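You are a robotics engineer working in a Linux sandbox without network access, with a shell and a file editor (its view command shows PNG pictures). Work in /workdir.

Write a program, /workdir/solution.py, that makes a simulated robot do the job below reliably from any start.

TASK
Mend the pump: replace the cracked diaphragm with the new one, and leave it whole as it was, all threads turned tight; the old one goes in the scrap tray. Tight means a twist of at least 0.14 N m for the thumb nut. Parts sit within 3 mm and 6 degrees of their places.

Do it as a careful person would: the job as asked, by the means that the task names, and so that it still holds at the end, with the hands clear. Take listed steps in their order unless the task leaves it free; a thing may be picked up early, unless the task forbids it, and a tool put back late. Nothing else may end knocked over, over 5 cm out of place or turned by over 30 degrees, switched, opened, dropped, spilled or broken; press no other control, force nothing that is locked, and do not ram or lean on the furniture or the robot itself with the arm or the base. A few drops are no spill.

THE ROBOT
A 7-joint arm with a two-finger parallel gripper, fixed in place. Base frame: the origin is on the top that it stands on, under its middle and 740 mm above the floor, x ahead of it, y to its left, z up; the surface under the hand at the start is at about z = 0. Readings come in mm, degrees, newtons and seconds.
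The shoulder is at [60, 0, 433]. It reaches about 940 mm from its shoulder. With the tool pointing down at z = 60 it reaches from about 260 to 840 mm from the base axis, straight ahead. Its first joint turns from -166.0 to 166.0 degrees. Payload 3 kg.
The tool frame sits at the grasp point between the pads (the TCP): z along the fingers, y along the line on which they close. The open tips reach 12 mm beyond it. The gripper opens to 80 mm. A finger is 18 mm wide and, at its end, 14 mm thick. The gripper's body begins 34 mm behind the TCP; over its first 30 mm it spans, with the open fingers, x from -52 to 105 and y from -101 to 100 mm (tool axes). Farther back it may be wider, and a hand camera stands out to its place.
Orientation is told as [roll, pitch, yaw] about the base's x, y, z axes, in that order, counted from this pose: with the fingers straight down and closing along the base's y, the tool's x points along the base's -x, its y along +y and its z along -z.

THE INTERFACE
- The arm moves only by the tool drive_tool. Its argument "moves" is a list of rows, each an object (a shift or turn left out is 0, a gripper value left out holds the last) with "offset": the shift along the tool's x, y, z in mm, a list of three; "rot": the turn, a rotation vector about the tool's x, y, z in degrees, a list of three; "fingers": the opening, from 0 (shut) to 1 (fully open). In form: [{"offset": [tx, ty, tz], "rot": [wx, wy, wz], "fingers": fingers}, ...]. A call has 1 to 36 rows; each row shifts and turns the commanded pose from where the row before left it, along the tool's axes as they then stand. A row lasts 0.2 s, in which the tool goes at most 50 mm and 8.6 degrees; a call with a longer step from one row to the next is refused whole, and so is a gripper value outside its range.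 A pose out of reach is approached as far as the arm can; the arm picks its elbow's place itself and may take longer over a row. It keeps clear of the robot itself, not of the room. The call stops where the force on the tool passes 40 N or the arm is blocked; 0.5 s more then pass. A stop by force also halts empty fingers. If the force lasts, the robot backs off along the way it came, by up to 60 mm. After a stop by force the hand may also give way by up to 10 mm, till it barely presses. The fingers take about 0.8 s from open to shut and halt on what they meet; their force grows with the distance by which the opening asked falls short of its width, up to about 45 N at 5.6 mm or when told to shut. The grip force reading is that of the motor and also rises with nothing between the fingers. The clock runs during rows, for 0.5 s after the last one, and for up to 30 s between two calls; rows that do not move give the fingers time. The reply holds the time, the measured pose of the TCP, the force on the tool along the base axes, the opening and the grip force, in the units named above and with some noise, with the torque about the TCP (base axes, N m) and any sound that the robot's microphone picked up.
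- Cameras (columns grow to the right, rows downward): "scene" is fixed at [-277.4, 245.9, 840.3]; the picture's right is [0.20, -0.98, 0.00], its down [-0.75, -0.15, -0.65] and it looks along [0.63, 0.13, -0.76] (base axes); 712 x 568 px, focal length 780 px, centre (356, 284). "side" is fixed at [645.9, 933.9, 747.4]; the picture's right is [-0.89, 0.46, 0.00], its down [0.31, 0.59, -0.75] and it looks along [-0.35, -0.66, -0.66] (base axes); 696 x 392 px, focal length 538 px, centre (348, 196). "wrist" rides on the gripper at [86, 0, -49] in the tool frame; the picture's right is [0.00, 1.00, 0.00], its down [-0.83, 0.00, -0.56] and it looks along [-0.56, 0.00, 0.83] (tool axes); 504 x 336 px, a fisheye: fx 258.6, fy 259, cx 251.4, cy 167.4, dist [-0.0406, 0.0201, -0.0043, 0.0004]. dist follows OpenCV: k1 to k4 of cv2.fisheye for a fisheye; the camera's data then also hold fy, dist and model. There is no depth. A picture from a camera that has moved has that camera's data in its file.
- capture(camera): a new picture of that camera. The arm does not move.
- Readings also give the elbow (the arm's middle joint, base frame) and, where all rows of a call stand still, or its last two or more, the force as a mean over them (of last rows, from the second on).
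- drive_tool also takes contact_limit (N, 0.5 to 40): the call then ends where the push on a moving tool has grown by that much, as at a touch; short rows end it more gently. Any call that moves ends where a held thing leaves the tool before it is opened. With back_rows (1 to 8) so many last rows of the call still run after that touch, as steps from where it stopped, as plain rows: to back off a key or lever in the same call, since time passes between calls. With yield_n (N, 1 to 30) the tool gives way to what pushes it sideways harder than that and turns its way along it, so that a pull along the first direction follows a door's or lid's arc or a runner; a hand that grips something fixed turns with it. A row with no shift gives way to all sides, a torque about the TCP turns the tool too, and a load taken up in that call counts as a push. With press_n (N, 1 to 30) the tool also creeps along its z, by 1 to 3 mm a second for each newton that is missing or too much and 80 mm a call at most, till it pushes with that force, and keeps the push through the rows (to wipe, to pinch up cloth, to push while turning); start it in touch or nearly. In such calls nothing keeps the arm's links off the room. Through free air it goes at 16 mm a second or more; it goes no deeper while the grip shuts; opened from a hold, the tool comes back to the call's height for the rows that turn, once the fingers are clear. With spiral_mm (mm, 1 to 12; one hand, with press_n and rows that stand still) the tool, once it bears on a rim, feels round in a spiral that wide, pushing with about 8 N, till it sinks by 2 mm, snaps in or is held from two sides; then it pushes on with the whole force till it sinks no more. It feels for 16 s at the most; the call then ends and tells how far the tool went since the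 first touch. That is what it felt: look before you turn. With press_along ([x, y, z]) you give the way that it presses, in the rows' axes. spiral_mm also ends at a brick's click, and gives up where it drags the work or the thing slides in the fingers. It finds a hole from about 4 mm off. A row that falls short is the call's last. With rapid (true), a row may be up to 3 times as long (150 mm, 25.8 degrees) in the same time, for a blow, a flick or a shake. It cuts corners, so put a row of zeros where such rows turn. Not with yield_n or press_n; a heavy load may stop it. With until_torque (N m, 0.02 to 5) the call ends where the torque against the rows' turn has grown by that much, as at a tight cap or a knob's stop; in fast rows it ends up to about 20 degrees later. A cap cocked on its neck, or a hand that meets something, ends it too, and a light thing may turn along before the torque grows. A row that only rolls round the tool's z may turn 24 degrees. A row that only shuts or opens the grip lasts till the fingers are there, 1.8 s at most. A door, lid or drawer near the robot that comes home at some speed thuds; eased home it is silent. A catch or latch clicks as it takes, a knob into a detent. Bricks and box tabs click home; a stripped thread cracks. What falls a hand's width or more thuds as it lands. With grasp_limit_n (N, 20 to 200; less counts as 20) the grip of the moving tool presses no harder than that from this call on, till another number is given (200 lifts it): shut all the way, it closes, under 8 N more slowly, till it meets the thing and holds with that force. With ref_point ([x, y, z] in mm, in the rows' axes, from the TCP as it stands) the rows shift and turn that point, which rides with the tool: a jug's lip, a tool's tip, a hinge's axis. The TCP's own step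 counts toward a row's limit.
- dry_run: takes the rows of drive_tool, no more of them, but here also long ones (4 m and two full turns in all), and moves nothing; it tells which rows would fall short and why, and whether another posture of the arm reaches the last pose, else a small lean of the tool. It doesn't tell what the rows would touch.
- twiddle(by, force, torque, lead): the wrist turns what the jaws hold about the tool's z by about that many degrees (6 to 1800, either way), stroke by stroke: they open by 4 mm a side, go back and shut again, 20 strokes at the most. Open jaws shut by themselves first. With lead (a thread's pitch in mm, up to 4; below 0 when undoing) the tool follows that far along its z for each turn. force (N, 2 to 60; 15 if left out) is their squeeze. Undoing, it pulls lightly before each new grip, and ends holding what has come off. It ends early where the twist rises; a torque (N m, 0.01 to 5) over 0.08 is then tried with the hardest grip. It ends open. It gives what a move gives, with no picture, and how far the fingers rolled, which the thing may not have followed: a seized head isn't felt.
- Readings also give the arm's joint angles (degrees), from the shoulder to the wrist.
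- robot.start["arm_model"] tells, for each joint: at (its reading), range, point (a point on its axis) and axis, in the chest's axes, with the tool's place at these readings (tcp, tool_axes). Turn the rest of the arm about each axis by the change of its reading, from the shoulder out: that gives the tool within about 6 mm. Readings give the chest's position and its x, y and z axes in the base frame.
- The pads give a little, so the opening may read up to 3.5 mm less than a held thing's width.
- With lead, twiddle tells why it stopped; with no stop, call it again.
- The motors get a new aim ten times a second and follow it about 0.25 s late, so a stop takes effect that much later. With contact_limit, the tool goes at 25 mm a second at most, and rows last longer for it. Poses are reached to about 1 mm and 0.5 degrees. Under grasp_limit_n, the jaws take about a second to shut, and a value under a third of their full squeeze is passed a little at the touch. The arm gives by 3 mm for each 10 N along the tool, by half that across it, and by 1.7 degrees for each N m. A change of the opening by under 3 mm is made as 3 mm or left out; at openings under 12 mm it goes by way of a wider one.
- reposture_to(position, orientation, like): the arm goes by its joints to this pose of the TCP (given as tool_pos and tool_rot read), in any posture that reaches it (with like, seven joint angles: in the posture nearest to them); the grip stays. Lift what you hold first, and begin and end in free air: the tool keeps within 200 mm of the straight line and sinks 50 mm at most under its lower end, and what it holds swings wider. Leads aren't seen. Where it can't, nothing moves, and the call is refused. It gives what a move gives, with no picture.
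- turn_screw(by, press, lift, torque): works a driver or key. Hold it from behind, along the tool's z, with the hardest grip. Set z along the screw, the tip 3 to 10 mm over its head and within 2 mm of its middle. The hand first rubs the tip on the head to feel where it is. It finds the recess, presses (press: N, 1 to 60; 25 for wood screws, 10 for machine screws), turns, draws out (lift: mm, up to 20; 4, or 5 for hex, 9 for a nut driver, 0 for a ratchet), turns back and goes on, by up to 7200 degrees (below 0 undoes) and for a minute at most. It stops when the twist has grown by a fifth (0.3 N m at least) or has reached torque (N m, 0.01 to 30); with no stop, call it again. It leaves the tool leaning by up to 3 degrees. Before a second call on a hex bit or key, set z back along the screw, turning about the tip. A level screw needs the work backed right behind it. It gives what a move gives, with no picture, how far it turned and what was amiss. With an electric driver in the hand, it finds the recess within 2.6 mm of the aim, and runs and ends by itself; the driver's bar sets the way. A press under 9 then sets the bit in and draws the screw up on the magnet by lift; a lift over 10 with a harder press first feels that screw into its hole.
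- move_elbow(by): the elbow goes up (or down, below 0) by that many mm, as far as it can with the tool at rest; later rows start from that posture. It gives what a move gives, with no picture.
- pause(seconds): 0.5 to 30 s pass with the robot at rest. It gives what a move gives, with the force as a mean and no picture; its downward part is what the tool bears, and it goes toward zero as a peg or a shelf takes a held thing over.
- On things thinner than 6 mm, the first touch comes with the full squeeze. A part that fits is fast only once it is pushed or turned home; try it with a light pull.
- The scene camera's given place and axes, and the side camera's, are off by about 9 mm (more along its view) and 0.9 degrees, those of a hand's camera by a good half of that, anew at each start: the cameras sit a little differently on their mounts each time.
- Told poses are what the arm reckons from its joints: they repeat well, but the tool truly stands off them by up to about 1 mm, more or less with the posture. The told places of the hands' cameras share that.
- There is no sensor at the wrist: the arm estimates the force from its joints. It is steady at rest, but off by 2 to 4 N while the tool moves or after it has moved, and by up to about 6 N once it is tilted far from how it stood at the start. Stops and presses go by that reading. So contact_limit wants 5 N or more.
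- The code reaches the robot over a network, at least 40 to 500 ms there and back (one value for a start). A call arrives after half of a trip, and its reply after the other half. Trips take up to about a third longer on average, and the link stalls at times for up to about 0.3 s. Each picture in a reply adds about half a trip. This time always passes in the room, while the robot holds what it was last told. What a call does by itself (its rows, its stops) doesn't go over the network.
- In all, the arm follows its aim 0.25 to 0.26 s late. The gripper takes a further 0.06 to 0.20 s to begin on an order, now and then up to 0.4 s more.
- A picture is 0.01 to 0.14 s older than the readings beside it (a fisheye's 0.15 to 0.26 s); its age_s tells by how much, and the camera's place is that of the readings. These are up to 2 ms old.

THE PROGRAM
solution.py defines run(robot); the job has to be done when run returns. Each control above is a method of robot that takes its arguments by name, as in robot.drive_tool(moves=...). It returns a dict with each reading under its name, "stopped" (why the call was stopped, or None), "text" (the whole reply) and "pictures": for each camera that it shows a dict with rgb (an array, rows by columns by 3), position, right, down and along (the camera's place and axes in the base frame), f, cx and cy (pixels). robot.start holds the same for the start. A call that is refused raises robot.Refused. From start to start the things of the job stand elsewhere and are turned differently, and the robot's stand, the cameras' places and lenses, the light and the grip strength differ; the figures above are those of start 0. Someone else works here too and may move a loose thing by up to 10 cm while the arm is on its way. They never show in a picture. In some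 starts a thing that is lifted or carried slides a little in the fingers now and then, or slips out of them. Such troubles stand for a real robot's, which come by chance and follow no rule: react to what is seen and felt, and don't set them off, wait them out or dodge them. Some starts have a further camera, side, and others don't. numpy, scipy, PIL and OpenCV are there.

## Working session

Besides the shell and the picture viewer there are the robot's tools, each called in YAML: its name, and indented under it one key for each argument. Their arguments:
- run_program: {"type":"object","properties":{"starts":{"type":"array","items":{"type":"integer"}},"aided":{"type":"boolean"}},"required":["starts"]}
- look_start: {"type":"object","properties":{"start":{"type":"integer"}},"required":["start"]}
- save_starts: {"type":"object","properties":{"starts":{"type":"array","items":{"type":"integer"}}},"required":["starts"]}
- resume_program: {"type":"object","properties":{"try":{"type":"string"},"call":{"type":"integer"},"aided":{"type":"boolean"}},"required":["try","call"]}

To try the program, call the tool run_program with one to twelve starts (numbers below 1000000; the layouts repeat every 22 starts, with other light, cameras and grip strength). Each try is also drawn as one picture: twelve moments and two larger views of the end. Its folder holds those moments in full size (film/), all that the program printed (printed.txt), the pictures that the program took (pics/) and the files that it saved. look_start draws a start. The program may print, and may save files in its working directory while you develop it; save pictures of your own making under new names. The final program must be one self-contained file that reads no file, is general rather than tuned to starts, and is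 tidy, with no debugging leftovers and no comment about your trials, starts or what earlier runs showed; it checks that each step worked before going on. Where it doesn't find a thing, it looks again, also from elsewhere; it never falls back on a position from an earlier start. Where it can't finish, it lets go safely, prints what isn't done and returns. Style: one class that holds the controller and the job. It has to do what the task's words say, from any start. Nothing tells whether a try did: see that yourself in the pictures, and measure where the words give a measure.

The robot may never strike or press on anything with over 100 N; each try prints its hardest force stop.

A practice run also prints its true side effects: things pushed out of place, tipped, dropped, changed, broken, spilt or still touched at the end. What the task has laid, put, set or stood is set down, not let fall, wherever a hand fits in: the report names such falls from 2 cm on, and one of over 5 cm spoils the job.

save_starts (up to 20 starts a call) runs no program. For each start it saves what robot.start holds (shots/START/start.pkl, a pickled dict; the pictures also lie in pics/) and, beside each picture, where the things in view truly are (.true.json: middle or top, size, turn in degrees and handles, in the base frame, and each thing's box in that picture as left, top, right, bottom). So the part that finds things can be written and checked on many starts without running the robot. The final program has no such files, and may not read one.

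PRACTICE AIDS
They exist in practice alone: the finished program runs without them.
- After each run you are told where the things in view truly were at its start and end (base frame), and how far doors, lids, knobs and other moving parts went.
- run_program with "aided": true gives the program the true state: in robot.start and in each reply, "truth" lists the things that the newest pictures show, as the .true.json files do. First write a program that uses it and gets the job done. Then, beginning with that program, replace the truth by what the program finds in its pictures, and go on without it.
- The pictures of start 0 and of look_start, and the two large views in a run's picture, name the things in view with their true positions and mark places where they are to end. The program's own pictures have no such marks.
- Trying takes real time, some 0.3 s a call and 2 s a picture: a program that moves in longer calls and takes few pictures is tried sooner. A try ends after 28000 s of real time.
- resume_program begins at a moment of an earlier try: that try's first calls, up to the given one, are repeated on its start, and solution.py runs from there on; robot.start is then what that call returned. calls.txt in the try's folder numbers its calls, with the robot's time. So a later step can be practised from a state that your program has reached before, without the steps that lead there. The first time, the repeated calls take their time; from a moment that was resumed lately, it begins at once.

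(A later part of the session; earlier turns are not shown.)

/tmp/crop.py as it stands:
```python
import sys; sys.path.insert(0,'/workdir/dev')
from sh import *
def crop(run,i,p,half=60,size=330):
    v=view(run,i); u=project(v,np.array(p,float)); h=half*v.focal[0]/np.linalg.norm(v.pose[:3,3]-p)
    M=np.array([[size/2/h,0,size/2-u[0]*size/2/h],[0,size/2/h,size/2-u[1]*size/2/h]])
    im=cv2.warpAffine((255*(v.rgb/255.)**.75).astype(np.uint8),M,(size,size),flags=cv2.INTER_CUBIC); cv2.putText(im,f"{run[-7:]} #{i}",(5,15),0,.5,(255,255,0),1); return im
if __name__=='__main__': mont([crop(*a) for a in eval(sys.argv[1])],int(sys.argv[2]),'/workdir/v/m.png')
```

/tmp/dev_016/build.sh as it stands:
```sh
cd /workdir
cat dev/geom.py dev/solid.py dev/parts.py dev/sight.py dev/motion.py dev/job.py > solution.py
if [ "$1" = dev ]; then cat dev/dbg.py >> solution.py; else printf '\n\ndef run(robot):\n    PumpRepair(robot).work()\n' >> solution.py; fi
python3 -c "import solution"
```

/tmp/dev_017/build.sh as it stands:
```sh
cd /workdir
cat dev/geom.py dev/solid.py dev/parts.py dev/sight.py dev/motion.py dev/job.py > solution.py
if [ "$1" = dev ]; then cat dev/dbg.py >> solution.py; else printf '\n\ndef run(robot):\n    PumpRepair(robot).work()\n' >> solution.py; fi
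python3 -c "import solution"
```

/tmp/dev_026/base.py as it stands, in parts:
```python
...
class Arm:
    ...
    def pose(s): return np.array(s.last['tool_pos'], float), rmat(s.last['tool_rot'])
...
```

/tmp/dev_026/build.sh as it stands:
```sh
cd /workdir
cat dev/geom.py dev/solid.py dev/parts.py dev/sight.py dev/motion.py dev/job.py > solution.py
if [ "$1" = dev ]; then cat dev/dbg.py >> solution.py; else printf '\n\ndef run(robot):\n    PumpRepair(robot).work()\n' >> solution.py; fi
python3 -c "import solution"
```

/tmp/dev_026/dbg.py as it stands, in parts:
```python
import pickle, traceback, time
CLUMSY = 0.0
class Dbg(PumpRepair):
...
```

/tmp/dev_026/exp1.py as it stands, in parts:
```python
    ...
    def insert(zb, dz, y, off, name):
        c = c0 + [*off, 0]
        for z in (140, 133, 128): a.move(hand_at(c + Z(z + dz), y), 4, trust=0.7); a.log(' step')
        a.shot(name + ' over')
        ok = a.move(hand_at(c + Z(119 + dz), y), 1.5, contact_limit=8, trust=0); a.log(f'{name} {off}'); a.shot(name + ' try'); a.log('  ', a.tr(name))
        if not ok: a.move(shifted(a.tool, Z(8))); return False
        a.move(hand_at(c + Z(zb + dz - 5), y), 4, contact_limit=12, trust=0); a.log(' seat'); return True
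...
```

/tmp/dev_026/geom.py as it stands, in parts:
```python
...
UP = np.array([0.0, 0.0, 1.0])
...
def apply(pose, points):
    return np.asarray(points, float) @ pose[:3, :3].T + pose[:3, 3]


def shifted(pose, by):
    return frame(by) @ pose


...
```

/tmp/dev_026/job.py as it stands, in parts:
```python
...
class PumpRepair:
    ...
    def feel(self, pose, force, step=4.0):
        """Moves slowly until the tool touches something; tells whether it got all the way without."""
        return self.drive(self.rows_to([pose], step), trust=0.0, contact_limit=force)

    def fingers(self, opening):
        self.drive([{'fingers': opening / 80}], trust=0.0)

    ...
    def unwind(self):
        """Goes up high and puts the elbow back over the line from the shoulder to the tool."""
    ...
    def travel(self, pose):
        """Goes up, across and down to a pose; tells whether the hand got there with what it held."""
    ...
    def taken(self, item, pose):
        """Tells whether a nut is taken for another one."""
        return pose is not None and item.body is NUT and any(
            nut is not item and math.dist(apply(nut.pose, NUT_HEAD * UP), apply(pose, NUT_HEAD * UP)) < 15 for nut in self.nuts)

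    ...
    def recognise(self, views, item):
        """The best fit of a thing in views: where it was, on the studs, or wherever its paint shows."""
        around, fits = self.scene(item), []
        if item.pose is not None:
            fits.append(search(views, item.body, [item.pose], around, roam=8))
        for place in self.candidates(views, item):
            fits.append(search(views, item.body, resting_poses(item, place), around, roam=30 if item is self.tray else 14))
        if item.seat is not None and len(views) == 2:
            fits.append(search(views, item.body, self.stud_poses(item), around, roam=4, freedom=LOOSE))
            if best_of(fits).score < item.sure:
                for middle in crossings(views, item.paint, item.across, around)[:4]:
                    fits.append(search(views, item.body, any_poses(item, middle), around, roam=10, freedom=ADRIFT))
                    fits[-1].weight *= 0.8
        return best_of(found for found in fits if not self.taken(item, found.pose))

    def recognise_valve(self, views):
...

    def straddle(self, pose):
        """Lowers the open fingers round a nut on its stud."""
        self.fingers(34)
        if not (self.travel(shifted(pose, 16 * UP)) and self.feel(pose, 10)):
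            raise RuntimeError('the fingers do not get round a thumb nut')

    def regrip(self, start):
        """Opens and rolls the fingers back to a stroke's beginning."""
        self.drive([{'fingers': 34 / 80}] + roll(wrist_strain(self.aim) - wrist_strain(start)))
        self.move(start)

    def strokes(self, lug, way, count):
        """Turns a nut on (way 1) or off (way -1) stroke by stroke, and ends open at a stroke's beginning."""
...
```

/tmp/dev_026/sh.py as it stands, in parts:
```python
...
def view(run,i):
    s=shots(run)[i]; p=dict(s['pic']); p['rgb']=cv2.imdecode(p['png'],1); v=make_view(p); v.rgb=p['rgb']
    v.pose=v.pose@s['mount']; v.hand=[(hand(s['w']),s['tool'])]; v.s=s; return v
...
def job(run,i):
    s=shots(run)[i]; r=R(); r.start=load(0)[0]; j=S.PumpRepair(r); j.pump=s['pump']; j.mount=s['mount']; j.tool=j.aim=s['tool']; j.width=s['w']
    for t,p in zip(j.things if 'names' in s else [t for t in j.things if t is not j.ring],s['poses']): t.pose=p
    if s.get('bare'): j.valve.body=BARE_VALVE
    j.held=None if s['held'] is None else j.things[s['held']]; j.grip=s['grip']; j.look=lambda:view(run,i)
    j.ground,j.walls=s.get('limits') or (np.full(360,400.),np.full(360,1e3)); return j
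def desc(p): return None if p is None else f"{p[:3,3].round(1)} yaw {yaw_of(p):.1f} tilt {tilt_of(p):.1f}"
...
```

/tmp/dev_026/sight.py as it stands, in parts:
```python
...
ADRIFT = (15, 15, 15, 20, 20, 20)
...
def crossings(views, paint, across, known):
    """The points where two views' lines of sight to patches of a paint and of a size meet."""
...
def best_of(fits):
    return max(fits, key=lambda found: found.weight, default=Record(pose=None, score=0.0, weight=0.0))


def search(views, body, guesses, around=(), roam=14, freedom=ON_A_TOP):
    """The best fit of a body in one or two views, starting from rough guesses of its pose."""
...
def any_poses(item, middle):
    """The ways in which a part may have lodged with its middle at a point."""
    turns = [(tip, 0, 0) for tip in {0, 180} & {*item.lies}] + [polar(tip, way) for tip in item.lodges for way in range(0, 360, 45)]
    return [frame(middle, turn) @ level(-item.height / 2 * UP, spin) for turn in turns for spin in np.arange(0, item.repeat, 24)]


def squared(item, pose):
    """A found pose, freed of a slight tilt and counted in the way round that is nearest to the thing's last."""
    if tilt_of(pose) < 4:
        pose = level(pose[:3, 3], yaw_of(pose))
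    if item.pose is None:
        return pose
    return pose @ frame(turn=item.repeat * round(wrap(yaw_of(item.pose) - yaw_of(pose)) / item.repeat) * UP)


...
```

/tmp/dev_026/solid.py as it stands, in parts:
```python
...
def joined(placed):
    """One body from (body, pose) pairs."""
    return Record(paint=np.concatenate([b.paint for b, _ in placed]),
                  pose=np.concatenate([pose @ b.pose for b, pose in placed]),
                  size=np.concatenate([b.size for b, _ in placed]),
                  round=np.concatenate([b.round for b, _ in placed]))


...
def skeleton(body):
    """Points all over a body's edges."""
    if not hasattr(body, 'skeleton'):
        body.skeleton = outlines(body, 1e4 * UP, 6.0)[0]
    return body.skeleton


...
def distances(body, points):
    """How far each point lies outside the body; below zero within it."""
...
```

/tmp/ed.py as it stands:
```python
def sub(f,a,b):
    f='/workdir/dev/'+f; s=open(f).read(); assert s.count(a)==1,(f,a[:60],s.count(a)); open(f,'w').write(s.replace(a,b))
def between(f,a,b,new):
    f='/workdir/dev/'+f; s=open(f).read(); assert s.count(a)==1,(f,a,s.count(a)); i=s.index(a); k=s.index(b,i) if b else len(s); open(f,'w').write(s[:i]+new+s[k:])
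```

```bash
cd /workdir && python3 - <<'E'
import sys; sys.path.insert(0,'/tmp')
from ed import *
sub('job.py','''                for middle in crossings(views, item.paint, item.across, around)[:4]:
                    fits.append(search(views, item.body, any_poses(item, middle), around, roam=10, freedom=ADRIFT))
                    fits[-1].weight *= 0.8
        return best_of(found for found in fits if not self.taken(item, found.pose))
''','''                fits += lodged(views, item, around)
        return best_of(found for found in fits if not self.taken(item, found.pose))
''')
sub('sight.py','''def squared(item, pose):''','''def lodged(views, item, around):
    """Fits, in two views, of a part that lies on or against other things."""
    others = joined(around)
    for middle in crossings(views, item.paint, item.across, around)[:4]:
        if distances(others, middle[None])[0] < item.elbow_room:
            found = search(views, item.body, any_poses(item, middle), around, roam=10, freedom=ADRIFT)
            if found.score > 0 and distances(others, apply(found.pose, skeleton(item.body))).min() < 4:
                found.weight *= 0.8
                yield found


def squared(item, pose):''')
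between('job.py',"    def straddle","    def regrip",'''    def straddle(self, pose):
        """Lowers the open fingers round a nut on its stud."""
        self.fingers(34)
        for _ in range(3):
            if self.travel(shifted(pose, 16 * UP)):
                self.feel(pose, 10)
                if math.dist(self.tool[:3, 3], pose[:3, 3]) < 3.5:
                    return
            self.unwind()
        raise RuntimeError('the fingers do not get round a thumb nut')

''')
E
sh dev/build.sh dev && python3 - <<'E'
import sys; sys.path.insert(0,'dev')
from sh import *
import time
for a in (70,72,85):
    j=job('026_start25',a); t=time.time(); n=min(j.nuts,key=lambda n:math.dist(n.pose[:2,3],j.tool[:2,3]))
    f=j.recognise([view('026_start25',a),view('026_start25',a+1)],n); print(f.score,desc(f.pose),time.time()-t)
E
grep -h "recognise" runs/018_*/log.txt | awk '{print}' | grep -v "t0.0" | cut -c1-120 | head -40
```

```text
0.8315272762788227 [563.  443.2   0. ] yaw 36.1 tilt 0.0 0.7461726665496826
0.8284253898418852 [563.2 436.1  39.1] yaw -43.9 tilt 158.6 0.5722870826721191
0.8450971924426374 [366.6 178.1   0. ] yaw -75.3 tilt 0.0 0.7671017646789551
20  recognise= #2 new 0.00 
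20  recognise= #1 scrap 0.00 
20  recognise= #1 scrap 0.00 
19  recognise= #1 new 0.00 
19  recognise= #1 scrap 0.00 
299  recognise= #27#28 valve 0.47(328.1,381.1,-12.9 y54.9 t6.6) 
21  recognise= #1 new 0.00 
21  recognise= #2 scrap 0.00 
546  recognise= #65#66 thumb 0.89(426.3,303.7,5.3 y-73.6 t68.0) 
579  recognise= #71#72 thumb 0.91(458.5,325.3,5.3 y-139.7 t68.0) 
21  recognise= #2 scrap 0.00 
605  recognise= #68#69 thumb 0.84(663.4,-46.9,5.3 y-52.9 t68.0) 
630  recognise= #72#73 thumb 0.93(566.9,5.2,5.3 y-166.8 t68.0) 
637  recognise= #74#75 thumb 0.94(568.0,-0.9,12.9 y50.0 t73.8) 
20  recognise= #2 scrap 0.00 
307  recognise= #22#23 pump 0.54(518.0,58.0,16.8 y-232.3 t9.0) 
343  recognise= #28#29 pump 0.61(592.0,164.0,-26.7 y-83.8 t53.6) 
369  recognise= #32#33 pump 0.41(517.3,60.8,8.0 y4.6 t11.0) 
416  recognise= #39#40 pump 0.45(517.1,59.2,11.7 y5.8 t15.6) 
446  recognise= #44#45 pump 0.51(520.4,60.7,13.4 y-227.5 t33.3) 
494  recognise= #50#51 pump 0.45(518.1,59.1,12.7 y6.8 t16.4) 
513  recognise= #52#53 pump 0.41(517.0,60.8,6.6 y3.8 t10.3) 
530  recognise= #54#55 pump 0.44(519.1,57.4,16.8 y-232.9 t4.9) 
555  recognise= #58#59 pump 0.41(517.2,63.9,0.4 y3.9 t35.2) 
582  recognise= #63#64 pump 0.44(518.8,58.5,15.1 y-234.2 t7.9) 
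610  recognise= #67#68 pump 0.53(541.3,72.7,-0.7 y-184.0 t80.5) 
22  recognise= #2 new 0.00 
22  recognise= #1 scrap 0.00 
20  recognise= #1 new 0.00 
20  recognise= #2 scrap 0.00 
176   recognise= #11#12 thumb 0.98(517.9,14.7,132.3 y-0.1 t0.6) 
447  recognise= #51#52 valve 0.64(501.1,14.7,91.5 y-0.1 t0.5) 
660  recognise= #86#87 pump 0.63(741.9,66.5,-21.5 y-76.6 t48.8) 
687  recognise= #90#91 pump 0.54(521.2,-97.5,13.5 y-264.5 t0.5) 
775  recognise= #103#104 pump 0.71(524.4,-20.1,112.3 y-241.3 t21.0) 
783  recognise= #105#106 pump 0.58(742.1,55.2,-25.0 y-91.2 t54.8) 
809  recognise= #107#108 pump 0.48(955.8,416.2,16.8 y-178.9 t71.9) 
836  recognise= #112#113 pump 0.48(945.3,405.5,21.3 y-176.8 t73.7) 
896  recognise= #120#121 pump 0.46(523.6,-97.5,10.2 y-265.0 t22.9) 
933  recognise= #122#123 pump 0.47(518.2,-96.1,28.7 y-146.4 t20.5) 
```

```bash
cd /workdir && sed -i 's/^CLUMSY = 0.0/CLUMSY = 0.13/' dev/dbg.py && sh dev/build.sh dev
```

```text
(no output)
```

run_program:
  starts: [44,45,46,48,50,52,54,56,58,60,63,65]
  aided: true

```text
start 44: the program ran to its end; ended at 906 s after 420 calls; force stops 0; side effects: none; picture: runs/027_start44/film.png
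truly, at the start (base frame, mm): new diaphragm middle [294.0, 318.0, 6.0], turned -97.0 degrees; valve plate middle [406.0, 371.0, 100.0], turned -135.0 degrees; seal ring middle [400.0, 378.0, 107.0], turned -135.0 degrees; pump head middle [406.0, 371.0, 121.0], turned -135.0 degrees; thumb nut middle [428.0, 350.0, 131.0], turned -135.0 degrees; thumb nut middle [410.0, 417.0, 131.0], turned -135.0 degrees; thumb nut middle [361.0, 368.0, 131.0], turned -135.0 degrees; cracked diaphragm middle [406.0, 371.0, 86.0], turned -135.0 degrees; scrap top [223.0, 131.0, 4.0], turned -132.0 degrees
truly, at the end (base frame, mm): new diaphragm middle [403.0, 387.0, 86.0], turned -15.0 degrees; valve plate middle [407.0, 372.0, 100.0], turned -135.0 degrees; seal ring middle [400.0, 379.0, 106.0], turned -135.0 degrees; pump head middle [406.0, 371.0, 120.0], turned -135.0 degrees; thumb nut middle [428.0, 350.0, 130.0], turned 51.0 degrees; thumb nut middle [410.0, 417.0, 130.0], turned 62.0 degrees; thumb nut middle [361.0, 368.0, 130.0], turned 126.0 degrees; cracked diaphragm middle [246.0, 135.0, 10.0], turned 158.0 degrees; scrap top [223.0, 131.0, 4.0], turned -132.0 degrees; leaflet middle [609.0, 254.0, 133.0], turned -137.0 degrees; scrap tray middle [223.0, 131.0, 14.0], turned -132.0 degrees
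The pump is mended.

start 45: the program ran to its end; ended at 919 s after 454 calls; force stops 0; side effects: none; picture: runs/027_start45/film.png
truly, at the start (base frame, mm): new diaphragm middle [337.0, 339.0, 6.0], turned 178.0 degrees; valve plate middle [230.0, 406.0, 100.0], turned 45.0 degrees; seal ring middle [237.0, 400.0, 107.0], turned 45.0 degrees; pump head middle [230.0, 406.0, 121.0], turned 45.0 degrees; thumb nut middle [209.0, 428.0, 131.0], turned 45.0 degrees; thumb nut middle [227.0, 361.0, 131.0], turned 45.0 degrees; thumb nut middle [276.0, 410.0, 131.0], turned 45.0 degrees; cracked diaphragm middle [230.0, 406.0, 86.0], turned 45.0 degrees; scrap top [414.0, 647.0, 4.0], turned 48.0 degrees
truly, at the end (base frame, mm): new diaphragm middle [234.0, 390.0, 86.0], turned 165.0 degrees; valve plate middle [230.0, 407.0, 100.0], turned 45.0 degrees; seal ring middle [237.0, 400.0, 106.0], turned 46.0 degrees; pump head middle [229.0, 406.0, 120.0], turned 45.0 degrees; thumb nut middle [209.0, 428.0, 130.0], turned -159.0 degrees; thumb nut middle [227.0, 361.0, 130.0], turned -24.0 degrees; thumb nut middle [276.0, 410.0, 130.0], turned -56.0 degrees; cracked diaphragm middle [404.0, 651.0, 10.0], turned 80.0 degrees; scrap top [414.0, 647.0, 4.0], turned 48.0 degrees; leaflet middle [90.0, 525.0, 133.0], turned 44.0 degrees; scrap tray middle [414.0, 647.0, 14.0], turned 48.0 degrees
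The pump is mended.

start 46: the program ran to its end; ended at 1004 s after 480 calls; force stops 0; side effects: none; picture: runs/027_start46/film.png
truly, at the start (base frame, mm): new diaphragm middle [699.0, 495.0, 6.0], turned 20.0 degrees; valve plate middle [477.0, 301.0, 100.0], turned -135.0 degrees; seal ring middle [470.0, 307.0, 107.0], turned -135.0 degrees; pump head middle [477.0, 301.0, 121.0], turned -135.0 degrees; thumb nut middle [499.0, 279.0, 131.0], turned -135.0 degrees; thumb nut middle [481.0, 346.0, 131.0], turned -135.0 degrees; thumb nut middle [432.0, 297.0, 131.0], turned -135.0 degrees; cracked diaphragm middle [477.0, 301.0, 86.0], turned -135.0 degrees; scrap top [293.0, 60.0, 4.0], turned -132.0 degrees
truly, at the end (base frame, mm): new diaphragm middle [461.0, 305.0, 86.0], turned 105.0 degrees; valve plate middle [478.0, 301.0, 100.0], turned -135.0 degrees; seal ring middle [471.0, 308.0, 106.0], turned -135.0 degrees; pump head middle [477.0, 300.0, 120.0], turned -135.0 degrees; thumb nut middle [499.0, 279.0, 130.0], turned -37.0 degrees; thumb nut middle [481.0, 346.0, 130.0], turned -179.0 degrees; thumb nut middle [432.0, 297.0, 130.0], turned 133.0 degrees; cracked diaphragm middle [309.0, 59.0, 10.0], turned 150.0 degrees; scrap top [293.0, 60.0, 4.0], turned -132.0 degrees; leaflet middle [625.0, 107.0, 133.0], turned -133.0 degrees; scrap tray middle [293.0, 60.0, 14.0], turned -132.0 degrees
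The pump is mended.

start 48: the program ran to its end; ended at 1147 s after 578 calls; force stops 0; side effects: none; picture: runs/027_start48/film.png
truly, at the start (base frame, mm): new diaphragm middle [271.0, 24.0, 6.0], turned 52.0 degrees; valve plate middle [301.0, 265.0, 100.0], turned 45.0 degrees; seal ring middle [308.0, 258.0, 107.0], turned 45.0 degrees; pump head middle [301.0, 265.0, 121.0], turned 45.0 degrees; thumb nut middle [279.0, 286.0, 131.0], turned 45.0 degrees; thumb nut middle [297.0, 220.0, 131.0], turned 45.0 degrees; thumb nut middle [346.0, 269.0, 131.0], turned 45.0 degrees; cracked diaphragm middle [301.0, 265.0, 86.0], turned 45.0 degrees; scrap top [484.0, 506.0, 4.0], turned 48.0 degrees
truly, at the end (base frame, mm): new diaphragm middle [300.0, 265.0, 86.0], turned 45.0 degrees; valve plate middle [301.0, 266.0, 100.0], turned 45.0 degrees; pump head middle [301.0, 264.0, 120.0], turned 45.0 degrees; thumb nut middle [279.0, 286.0, 130.0], turned 177.0 degrees; thumb nut middle [297.0, 220.0, 130.0], turned 18.0 degrees; thumb nut middle [346.0, 269.0, 130.0], turned 19.0 degrees; cracked diaphragm middle [475.0, 508.0, 10.0], turned 65.0 degrees; scrap top [484.0, 506.0, 4.0], turned 48.0 degrees; leaflet middle [175.0, 505.0, 133.0], turned 55.0 degrees; scrap tray middle [484.0, 506.0, 14.0], turned 48.0 degrees
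The pump is mended.

start 50: the program ran to its end; ended at 987 s after 506 calls; force stops 0; side effects: none; picture: runs/027_start50/film.png
truly, at the start (base frame, mm): new diaphragm middle [436.0, 197.0, 6.0], turned -125.0 degrees; valve plate middle [350.0, 125.0, 100.0], turned 0.0 degrees; seal ring middle [350.0, 115.0, 107.0], turned 0.0 degrees; pump head middle [350.0, 125.0, 121.0], turned 0.0 degrees; thumb nut middle [350.0, 155.0, 131.0], turned 0.0 degrees; thumb nut middle [315.0, 95.0, 131.0], turned 0.0 degrees; thumb nut middle [385.0, 95.0, 131.0], turned 0.0 degrees; cracked diaphragm middle [350.0, 125.0, 86.0], turned 0.0 degrees; scrap top [650.0, 165.0, 4.0], turned 3.0 degrees; scrap tray middle [650.0, 165.0, 14.0], turned 3.0 degrees; leaflet middle [363.0, 445.0, 133.0], turned 4.0 degrees
truly, at the end (base frame, mm): new diaphragm middle [358.0, 110.0, 86.0], turned -120.0 degrees; valve plate middle [349.0, 124.0, 100.0], turned 0.0 degrees; seal ring middle [350.0, 114.0, 106.0], turned 0.0 degrees; pump head middle [350.0, 125.0, 120.0], turned 0.0 degrees; thumb nut middle [350.0, 155.0, 130.0], turned 46.0 degrees; thumb nut middle [315.0, 95.0, 130.0], turned -120.0 degrees; thumb nut middle [385.0, 95.0, 130.0], turned 96.0 degrees; cracked diaphragm middle [645.0, 172.0, 10.0], turned 31.0 degrees; scrap top [650.0, 165.0, 4.0], turned 3.0 degrees; leaflet middle [363.0, 445.0, 133.0], turned 4.0 degrees; scrap tray middle [650.0, 165.0, 14.0], turned 3.0 degrees
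The pump is mended.

start 52: the program ran to its end; ended at 1030 s after 534 calls; force stops 0; side effects: none; picture: runs/027_start52/film.png
truly, at the start (base frame, mm): new diaphragm middle [394.0, 364.0, 6.0], turned 79.0 degrees; valve plate middle [336.0, 442.0, 100.0], turned -135.0 degrees; seal ring middle [329.0, 449.0, 107.0], turned -135.0 degrees; pump head middle [336.0, 442.0, 121.0], turned -135.0 degrees; thumb nut middle [357.0, 421.0, 131.0], turned -135.0 degrees; thumb nut middle [339.0, 488.0, 131.0], turned -135.0 degrees; thumb nut middle [290.0, 439.0, 131.0], turned -135.0 degrees; cracked diaphragm middle [336.0, 442.0, 86.0], turned -135.0 degrees; scrap top [152.0, 201.0, 4.0], turned -132.0 degrees; leaflet middle [563.0, 216.0, 133.0], turned -133.0 degrees
truly, at the end (base frame, mm): new diaphragm middle [320.0, 446.0, 86.0], turned 105.0 degrees; valve plate middle [336.0, 442.0, 100.0], turned -135.0 degrees; seal ring middle [329.0, 449.0, 106.0], turned -135.0 degrees; pump head middle [335.0, 442.0, 120.0], turned -135.0 degrees; thumb nut middle [357.0, 421.0, 130.0], turned -38.0 degrees; thumb nut middle [339.0, 488.0, 130.0], turned -180.0 degrees; thumb nut middle [290.0, 439.0, 130.0], turned 139.0 degrees; cracked diaphragm middle [157.0, 215.0, 10.0], turned 156.0 degrees; scrap top [152.0, 202.0, 4.0], turned -132.0 degrees; leaflet middle [563.0, 216.0, 133.0], turned -133.0 degrees; scrap tray middle [152.0, 202.0, 14.0], turned -132.0 degrees
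The pump is mended.

start 54: the program ran to its end; ended at 1129 s after 334 calls; force stops 0; side effects: none; picture: runs/027_start54/film.png
truly, at the start (base frame, mm): new diaphragm middle [603.0, 481.0, 6.0], turned -31.0 degrees; valve plate middle [477.0, 301.0, 100.0], turned -135.0 degrees; seal ring middle [470.0, 307.0, 107.0], turned -135.0 degrees; pump head middle [477.0, 301.0, 121.0], turned -135.0 degrees; thumb nut middle [499.0, 279.0, 131.0], turned -135.0 degrees; thumb nut middle [481.0, 346.0, 131.0], turned -135.0 degrees; thumb nut middle [432.0, 297.0, 131.0], turned -135.0 degrees; cracked diaphragm middle [477.0, 301.0, 86.0], turned -135.0 degrees; scrap top [293.0, 60.0, 4.0], turned -132.0 degrees; leaflet middle [558.0, 59.0, 133.0], turned -137.0 degrees
truly, at the end (base frame, mm): new diaphragm middle [474.0, 317.0, 86.0], turned -15.0 degrees; valve plate middle [469.0, 313.0, 100.0], turned -140.0 degrees; seal ring middle [459.0, 305.0, 108.0], turned -152.0 degrees; pump head middle [312.0, 336.0, 12.0], turned -51.0 degrees; thumb nut middle [317.0, 238.0, 13.0], turned -38.0 degrees; thumb nut middle [499.0, 465.0, 13.0], turned 110.0 degrees; thumb nut middle [359.0, 185.0, 13.0], turned -57.0 degrees; cracked diaphragm middle [301.0, 66.0, 10.0], turned 152.0 degrees; scrap top [293.0, 60.0, 4.0], turned -132.0 degrees; leaflet middle [558.0, 59.0, 133.0], turned -137.0 degrees; scrap tray middle [293.0, 60.0, 14.0], turned -132.0 degrees
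Stopped: the valve plate lies where the hand cannot take it. Not done: fit the new diaphragm, the valve plate and the head; turn the thumb nuts tight.

start 56: the program ran to its end; ended at 394 s after 205 calls; force stops 0; side effects: none; picture: runs/027_start56/film.png
truly, at the start (base frame, mm): new diaphragm middle [486.0, 484.0, 6.0], turned -9.0 degrees; valve plate middle [406.0, 371.0, 100.0], turned -135.0 degrees; pump head middle [406.0, 371.0, 121.0], turned -135.0 degrees; thumb nut middle [428.0, 350.0, 131.0], turned -135.0 degrees; thumb nut middle [410.0, 417.0, 131.0], turned -135.0 degrees; thumb nut middle [361.0, 368.0, 131.0], turned -135.0 degrees; cracked diaphragm middle [406.0, 371.0, 86.0], turned -135.0 degrees; scrap top [223.0, 131.0, 4.0], turned -132.0 degrees; scrap tray middle [223.0, 131.0, 14.0], turned -132.0 degrees; leaflet middle [641.0, 293.0, 133.0], turned -151.0 degrees
truly, at the end (base frame, mm): new diaphragm middle [458.0, 353.0, 38.0], turned 96.0 degrees; valve plate middle [164.0, 301.0, 8.0], turned -153.0 degrees; seal ring middle [160.0, 309.0, 15.0], turned -153.0 degrees; pump head middle [241.0, 412.0, 12.0], turned -34.0 degrees; thumb nut middle [248.0, 309.0, 13.0], turned -46.0 degrees; thumb nut middle [289.0, 255.0, 13.0], turned -54.0 degrees; thumb nut middle [417.0, 542.0, 13.0], turned -41.0 degrees; cracked diaphragm middle [246.0, 138.0, 10.0], turned 157.0 degrees; scrap top [223.0, 131.0, 4.0], turned -132.0 degrees; leaflet middle [641.0, 293.0, 133.0], turned -151.0 degrees; scrap tray middle [223.0, 131.0, 14.0], turned -132.0 degrees
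Stopped: the new diaphragm lies where the hand cannot take it. Not done: fit the new diaphragm, the valve plate and the head; turn the thumb nuts tight.

start 58: the program ran to its end; ended at 995 s after 448 calls; force stops 0; side effects: none; picture: runs/027_start58/film.png
truly, at the start (base frame, mm): new diaphragm middle [517.0, 205.0, 6.0], turned 17.0 degrees; valve plate middle [477.0, 301.0, 100.0], turned -135.0 degrees; seal ring middle [470.0, 307.0, 107.0], turned -135.0 degrees; pump head middle [477.0, 301.0, 121.0], turned -135.0 degrees; thumb nut middle [499.0, 279.0, 131.0], turned -135.0 degrees; thumb nut middle [481.0, 346.0, 131.0], turned -135.0 degrees; thumb nut middle [432.0, 297.0, 131.0], turned -135.0 degrees; cracked diaphragm middle [477.0, 301.0, 86.0], turned -135.0 degrees; scrap top [293.0, 60.0, 4.0], turned -132.0 degrees; leaflet middle [633.0, 45.0, 133.0], turned -138.0 degrees; scrap tray middle [293.0, 60.0, 14.0], turned -132.0 degrees
truly, at the end (base frame, mm): new diaphragm middle [473.0, 316.0, 86.0], turned -15.0 degrees; valve plate middle [477.0, 301.0, 100.0], turned -135.0 degrees; seal ring middle [470.0, 308.0, 106.0], turned -135.0 degrees; pump head middle [477.0, 300.0, 120.0], turned -135.0 degrees; thumb nut middle [499.0, 279.0, 130.0], turned 102.0 degrees; thumb nut middle [481.0, 346.0, 130.0], turned -141.0 degrees; thumb nut middle [432.0, 297.0, 130.0], turned 113.0 degrees; cracked diaphragm middle [309.0, 61.0, 10.0], turned 150.0 degrees; scrap top [293.0, 60.0, 4.0], turned -132.0 degrees; leaflet middle [633.0, 45.0, 133.0], turned -138.0 degrees; scrap tray middle [293.0, 60.0, 14.0], turned -132.0 degrees
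The pump is mended.

start 60: the program ran to its end; ended at 1047 s after 492 calls; force stops 0; side effects: none; picture: runs/027_start60/film.png
truly, at the start (base frame, mm): new diaphragm middle [295.0, -125.0, 6.0], turned 108.0 degrees; valve plate middle [450.0, -75.0, 100.0], turned 0.0 degrees; seal ring middle [450.0, -85.0, 107.0], turned 0.0 degrees; pump head middle [450.0, -75.0, 121.0], turned 0.0 degrees; thumb nut middle [450.0, -45.0, 131.0], turned 0.0 degrees; thumb nut middle [415.0, -105.0, 131.0], turned 0.0 degrees; thumb nut middle [485.0, -105.0, 131.0], turned 0.0 degrees; cracked diaphragm middle [450.0, -75.0, 86.0], turned 0.0 degrees; scrap top [750.0, -35.0, 4.0], turned 3.0 degrees
truly, at the end (base frame, mm): new diaphragm middle [441.0, -90.0, 86.0], turned 120.0 degrees; valve plate middle [450.0, -75.0, 100.0], turned 0.0 degrees; seal ring middle [450.0, -85.0, 106.0], turned -1.0 degrees; pump head middle [450.0, -76.0, 120.0], turned 0.0 degrees; thumb nut middle [450.0, -45.0, 130.0], turned -174.0 degrees; thumb nut middle [415.0, -105.0, 130.0], turned -68.0 degrees; thumb nut middle [485.0, -105.0, 130.0], turned -135.0 degrees; cracked diaphragm middle [747.0, -26.0, 10.0], turned 13.0 degrees; scrap top [750.0, -35.0, 4.0], turned 3.0 degrees; leaflet middle [462.0, 245.0, 133.0], turned 2.0 degrees; scrap tray middle [750.0, -35.0, 14.0], turned 3.0 degrees
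The pump is mended.

start 63: the program ran to its end; ended at 452 s after 220 calls; force stops 0; side effects: none; picture: runs/027_start63/film.png
truly, at the start (base frame, mm): new diaphragm middle [301.0, 222.0, 6.0], turned 71.0 degrees; valve plate middle [350.0, 125.0, 100.0], turned 0.0 degrees; seal ring middle [350.0, 115.0, 107.0], turned 0.0 degrees; pump head middle [350.0, 125.0, 121.0], turned 0.0 degrees; thumb nut middle [350.0, 155.0, 131.0], turned 0.0 degrees; thumb nut middle [315.0, 95.0, 131.0], turned 0.0 degrees; thumb nut middle [385.0, 95.0, 131.0], turned 0.0 degrees; cracked diaphragm middle [350.0, 125.0, 86.0], turned 0.0 degrees; scrap top [650.0, 165.0, 4.0], turned 3.0 degrees
truly, at the end (base frame, mm): new diaphragm middle [341.0, 110.0, 86.0], turned 120.0 degrees; valve plate middle [451.0, 44.0, 13.0], turned 2.0 degrees; seal ring middle [453.0, 36.0, 21.0], turned 2.0 degrees; pump head middle [452.0, -10.0, 12.0], turned 14.0 degrees; thumb nut middle [496.0, 192.0, 13.0], turned 70.0 degrees; thumb nut middle [496.0, 249.0, 13.0], turned 149.0 degrees; thumb nut middle [494.0, 70.0, 10.0], turned 117.0 degrees; cracked diaphragm middle [644.0, 173.0, 10.0], turned 31.0 degrees; scrap top [650.0, 165.0, 4.0], turned 3.0 degrees; scrap tray middle [650.0, 165.0, 14.0], turned 3.0 degrees
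Stopped: the valve plate lies where the hand cannot take it. Not done: fit the new diaphragm, the valve plate and the head; turn the thumb nuts tight.

start 65: the program ran to its end; ended at 733 s after 330 calls; force stops 0; side effects: none; picture: runs/027_start65/film.png
truly, at the start (base frame, mm): new diaphragm middle [313.0, 432.0, 6.0], turned -94.0 degrees; valve plate middle [230.0, 336.0, 100.0], turned 45.0 degrees; pump head middle [230.0, 336.0, 121.0], turned 45.0 degrees; thumb nut middle [209.0, 357.0, 131.0], turned 45.0 degrees; thumb nut middle [226.0, 290.0, 131.0], turned 45.0 degrees; thumb nut middle [275.0, 339.0, 131.0], turned 45.0 degrees; cracked diaphragm middle [230.0, 336.0, 86.0], turned 45.0 degrees; scrap top [414.0, 576.0, 4.0], turned 48.0 degrees; leaflet middle [85.0, 644.0, 133.0], turned 41.0 degrees; scrap tray middle [414.0, 576.0, 14.0], turned 48.0 degrees
truly, at the end (base frame, mm): new diaphragm middle [234.0, 319.0, 86.0], turned 165.0 degrees; valve plate middle [230.0, 337.0, 100.0], turned 45.0 degrees; seal ring middle [237.0, 330.0, 107.0], turned 45.0 degrees; pump head middle [333.0, 302.0, 15.0], turned 52.0 degrees; thumb nut middle [388.0, 396.0, 13.0], turned 113.0 degrees; thumb nut middle [69.0, 329.0, 13.0], turned 158.0 degrees; thumb nut middle [397.0, 375.0, 13.0], turned -98.0 degrees; cracked diaphragm middle [403.0, 578.0, 10.0], turned 74.0 degrees; scrap top [414.0, 576.0, 4.0], turned 48.0 degrees; scrap tray middle [414.0, 576.0, 14.0], turned 48.0 degrees
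Stopped: the pump head lies where the hand cannot take it. Not done: fit the new diaphragm, the valve plate and the head; turn the thumb nuts tight.
```

```bash
cd /workdir; grep -c CLUMSY runs/027_*/log.txt; for s in 56 63 65; do echo == $s; tail -22 runs/027_start$s/log.txt | cut -c1-130; done; echo == 54; awk '$1>=400' runs/027_start54/log.txt | cut -c1-120 | head -90
```

```text
runs/027_start44/log.txt:1
runs/027_start45/log.txt:4
runs/027_start46/log.txt:2
runs/027_start48/log.txt:4
runs/027_start50/log.txt:3
runs/027_start52/log.txt:2
runs/027_start54/log.txt:3
runs/027_start56/log.txt:2
runs/027_start58/log.txt:2
runs/027_start60/log.txt:4
runs/027_start63/log.txt:4
runs/027_start65/log.txt:4
== 56
329   locate= scrap #32 (222.8,130.8,0.0 y48.3 t0.0)
329   measure_grip= True #33 (0.0,0.0,18.6 y-89.1 t0.2v) w55.3
329   set_down (250.3,146.5,22.8 y67.6 t0.0v) 4
334    measure_grip= True #34 (0.0,0.7,18.0 y-89.0 t0.3v) w55.3
337    ! [250.3, 147.6, 22.3] 68 w 55.3 q 150 -121 row 7: F changed by 
343  locate= cracked #35 (249.3,146.4,4.0 y-203.1 t0.0)
344  locate= scrap #36 (222.6,130.3,0.0 y47.9 t0.0)
344 bring new  
350  locate= new #37 (483.6,475.0,0.0 y-249.4 t0.0)
350  pick new #37
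350   best_grip= new (483.6,475.0,14.2 y20.6 t0.0v) 70 
351   unwind
367  thread_on
367   measure_grip= True #39 (-0.1,0.1,13.2 y-89.9 t0.8v) w55.6
372   CLUMSY new diaphragm [428.2, 413.1, 153.2]
373   dropped= True 
378  recognise= #40#41 new 0.90(457.0,353.6,26.4 y-255.3 t60.6) 
386  recognise= #42#43 new 0.87(457.0,353.4,26.7 y-256.5 t60.3) 
386  locate= new #42#43 (457.0,353.4,26.7 y-157.1 t60.3)
386  pick new #42#43
386   best_grip= new  
386 withdraw
== 63
403   locate= scrap #40 (649.6,165.1,-0.0 y3.2 t0.0)
403   measure_grip= True #41 (-0.6,0.1,13.6 y30.1 t0.6v) w55.5
403   set_down (649.6,165.1,18.1 y60.6 t0.0v) 4
406    measure_grip= True #42 (-0.3,-0.2,13.7 y30.1 t0.4v) w55.5
410    ! [650.3, 165.4, 17.6] 61 w 55.5 q -4 -51 row 7: F changed by 
415  locate= cracked #43 (649.5,165.6,4.0 y30.8 t0.0)
416  locate= scrap #44 (649.5,165.3,-0.0 y3.3 t0.0)
416 bring new  
420  locate= new #45 (310.7,219.7,0.0 y72.0 t0.0)
420  pick new #45
420   best_grip= new (310.7,219.7,14.2 y-18.0 t0.0v) 70 
429  thread_on
429   measure_grip= True #47 (0.1,0.2,13.1 y-90.2 t0.6v) w55.5
432   measure_grip= True #48 (-0.4,-0.1,13.5 y-90.1 t0.6v) w55.5
440   ! [350.6, 115.0, 93.4] 30 w 55.5 q 8 -22 row 11: F changed by
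444  locate= new #49 (350.5,115.3,79.9 y-240.0 t0.0)
448  at_home= new (350.7,115.5,80.0 y0.3 t0.0) #50#51 True 0.93(350.9,114.5,80.7 y-240.4 t0.9)
448 bring valve  
449  locate= valve #52 (451.4,34.0,7.6 y3.3 t13.2)
449  pick valve #52
449   best_grip= valve  
449 withdraw
== 65
636   ! [236.5, 328.0, 94.1] 75 w 55.7 q 0 -12 row 11: F changed by
641  locate= new #69 (235.9,327.8,80.2 y-195.0 t0.0)
647  at_home= new (236.4,328.8,80.0 y45.1 t0.0) #70#71 True 0.94(236.1,328.1,80.0 y-194.9 t0.4)
647 bring valve  
650  locate= valve #72 (483.0,418.8,0.0 y60.2 t0.0)
650  pick valve #72
650   best_grip= valve (483.0,418.8,14.2 y-269.8 t0.0v) 70 
665  thread_on
665   measure_grip= True #74 (0.9,0.9,12.6 y29.9 t0.9v) w55.7
669   measure_grip= True #75 (1.1,0.4,12.5 y29.9 t0.8v) w55.7
678   ! [237.2, 329.9, 105.9] 75 w 55.4 q 1 -12 row 8: F changed by 
684  locate= valve #76 (236.4,328.7,93.4 y45.2 t0.0)
690  at_home= valve (236.4,328.8,92.0 y45.1 t0.0) #77#78 True 0.94(236.7,329.6,92.2 y45.1 t0.3)
690 bring seal  
692  locate= seal #79 (236.3,329.6,104.0 y45.4 t0.0)
700  at_home= seal (236.4,328.8,104.0 y45.1 t0.0) #80#81 True 1.00(236.6,329.7,104.6 y50.2 t1.0)
700 bring pump  
706  recognise= #82#83 pump 0.69(339.0,296.2,0.0 y52.3 t0.0) 
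706  locate= pump #82#83 (339.0,296.2,0.0 y52.3 t0.0)
706  pick pump #82#83
706   best_grip= pump  
706 withdraw
== 54
408  thread_on
408   measure_grip= True #42 (-0.2,0.4,13.7 y30.3 t0.7v) w55.8
411   measure_grip= True #43 (-1.2,0.6,14.3 y30.2 t0.1v) w55.8
419   ! [470.7, 308.1, 94.3] 135 w 55.8 q 6 -89 row 11: F changed by
424  locate= new #44 (469.7,308.4,80.0 y-254.8 t0.0)
430  at_home= new (469.3,307.6,80.0 y-135.2 t0.0) #45#46 True 0.93(470.0,308.0,80.3 y-254.8 t0.7)
430 bring valve  
433  locate= valve #47 (407.5,462.3,0.0 y-172.5 t0.0)
433  pick valve #47
433   best_grip= valve (407.5,462.3,14.2 y-262.5 t0.0v) 70 
444  thread_on
444   measure_grip= True #49 (0.7,0.5,12.7 y-89.5 t1.3v) w55.8
449   CLUMSY valve plate [470.3, 308.3, 154.1]
450   dropped= True 
453  recognise= #50#51 valve 0.49(420.6,25.8,16.7 y-139.7 t0.0v) 
453  recognise= #50#51 valve 0.62(421.4,28.0,16.7 y-137.2 t0.0v) 
488  recognise= #52#53 valve 0.63(462.5,312.5,95.2 y-145.8 t2.3) 
488  recognise= #52#53 valve 0.72(467.3,303.8,93.8 y-122.4 t7.8) 
499  recognise= #54#55 valve 0.46(518.6,331.8,16.7 y-130.2 t0.0v) 
499  recognise= #54#55 valve 0.47(465.6,319.6,87.0 y-253.1 t147.3) 
532  recognise= #56#57 valve 0.52(417.1,25.3,16.7 y-136.1 t0.0v) 
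532  recognise= #56#57 valve 0.59(415.0,23.4,16.7 y-137.6 t0.0v) 
567  recognise= #58#59 valve 0.47(460.3,308.0,96.6 y-138.4 t1.1) 
567  recognise= #58#59 valve 0.55(464.1,288.0,97.8 y-75.8 t16.8) 
582  recognise= #60#61 valve 0.49(392.8,2.0,16.7 y-136.8 t0.0v) 
582  recognise= #60#61 valve 0.47(404.5,13.4,16.7 y-136.2 t0.0v) 
627  recognise= #65#66 valve 0.40(459.7,308.1,94.3 y-268.2 t14.2) 
627  recognise= #65#66 valve 0.36(461.7,311.4,0.0 y-136.2 t0.0) 
662  recognise= #67#68 valve 0.40(459.7,309.1,93.3 y-260.4 t14.8) 
662  recognise= #67#68 valve 0.49(469.9,348.5,60.2 y-17.1 t70.8) 
699  recognise= #69#70 valve 0.75(519.1,293.8,13.5 y-242.0 t43.5) 
699  recognise= #69#70 valve 0.63(462.0,320.2,102.8 y-140.0 t5.7v) 
736  recognise= #71#72 valve 0.53(7.4,204.9,16.7 y-193.4 t0.0v) 
736  recognise= #71#72 valve 0.64(8.3,206.3,16.7 y-194.2 t0.0v) 
773  recognise= #73#74 valve 0.00 
773  recognise= #73#74 valve 0.00 
773  unwind
788  recognise= #75#76 valve 0.61(471.8,305.8,41.3 y-191.9 t111.8) 
788  recognise= #75#76 valve 0.67(461.7,320.4,104.1 y-140.1 t2.3v) 
822  recognise= #77#78 valve 0.42(459.1,307.5,94.4 y77.2 t9.5) 
822  recognise= #77#78 valve 0.19(470.4,317.6,-0.0 y-136.9 t0.0) 
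856  recognise= #79#80 valve 0.52(455.2,306.6,98.0 y-138.6 t5.4) 
856  recognise= #79#80 valve 0.63(455.3,307.3,99.1 y-138.5 t2.7) 
867  recognise= #81#82 valve 0.42(459.1,308.5,94.2 y-11.0 t13.3) 
867  recognise= #81#82 valve 0.36(469.8,318.9,0.0 y-132.8 t0.0) 
908  recognise= #86#87 valve 0.56(498.3,290.5,0.0 y-252.9 t0.0) 
908  recognise= #86#87 valve 0.52(499.2,290.9,16.7 y-131.8 t0.0v) 
945  recognise= #88#89 valve 0.46(462.0,320.2,92.1 y-139.3 t0.6) 
945  recognise= #88#89 valve 0.70(461.7,320.5,91.8 y-139.5 t0.9) 
978  recognise= #90#91 valve 0.45(459.5,308.4,94.3 y-269.6 t15.3) 
978  recognise= #90#91 valve 0.42(201.8,30.1,0.0 y-249.4 t0.0) 
1008  recognise= #92#93 valve 0.62(498.9,302.2,16.7 y-87.2 t0.0v) 
1008  recognise= #92#93 valve 0.62(498.9,302.2,16.7 y-87.2 t0.0v) 
1018  recognise= #94#95 valve 0.52(452.2,329.2,80.1 y-140.6 t134.8) 
1018  recognise= #94#95 valve 0.52(452.2,329.2,80.1 y-140.6 t134.8) 
1055  recognise= #96#97 valve 0.45(470.1,322.0,62.2 y-25.4 t129.1) 
1055  recognise= #96#97 valve 0.43(461.4,305.7,105.9 y79.1 t5.3v) 
1088  recognise= #98#99 valve 0.48(450.0,333.5,78.3 y-241.8 t68.6) 
1088  recognise= #98#99 valve 0.59(461.5,320.2,92.6 y-140.9 t135.3) 
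1088  locate= valve #98#99 (461.5,320.2,92.6 y-140.9 t135.3)
1124  at_home= valve (469.3,307.6,92.0 y-135.2 t0.0) #100#101 False 0.53(461.6,322.6,89.6 y-140.6 t128.8)
1124  pick valve #98#99
1124   best_grip= valve  
1124 withdraw
```

```bash
cd /workdir && python3 /tmp/crop.py "[('027_start56',42,(457,353,30),90,400),('027_start56',43,(457,353,30),90,400),('027_start63',52,(451,34,10),100,400),('027_start65',82,(339,296,10),100,400),('027_start54',52,(465,312,100),70,400),('027_start54',53,(465,312,100),70,400),('027_start54',100,(465,312,100),70,400),('027_start54',101,(465,312,100),70,400)]" 4; grep -h CLUMSY runs/027_start6[35]/log.txt
```

```text
173    CLUMSY thumb nut [389.2, 87.4, 177.2]
258     CLUMSY thumb nut [506.1, 60.2, 57.0]
304   CLUMSY valve plate [571.5, -2.5, 149.6]
383    CLUMSY cracked diaphragm [650.4, 166.8, 161.2]
290     CLUMSY thumb nut [401.3, 330.0, 57.7]
324   CLUMSY pump head [396.5, 282.6, 150.2]
475   CLUMSY new diaphragm [266.9, 377.6, 153.7]
601   CLUMSY new diaphragm [255.5, 486.9, 150.7]
```

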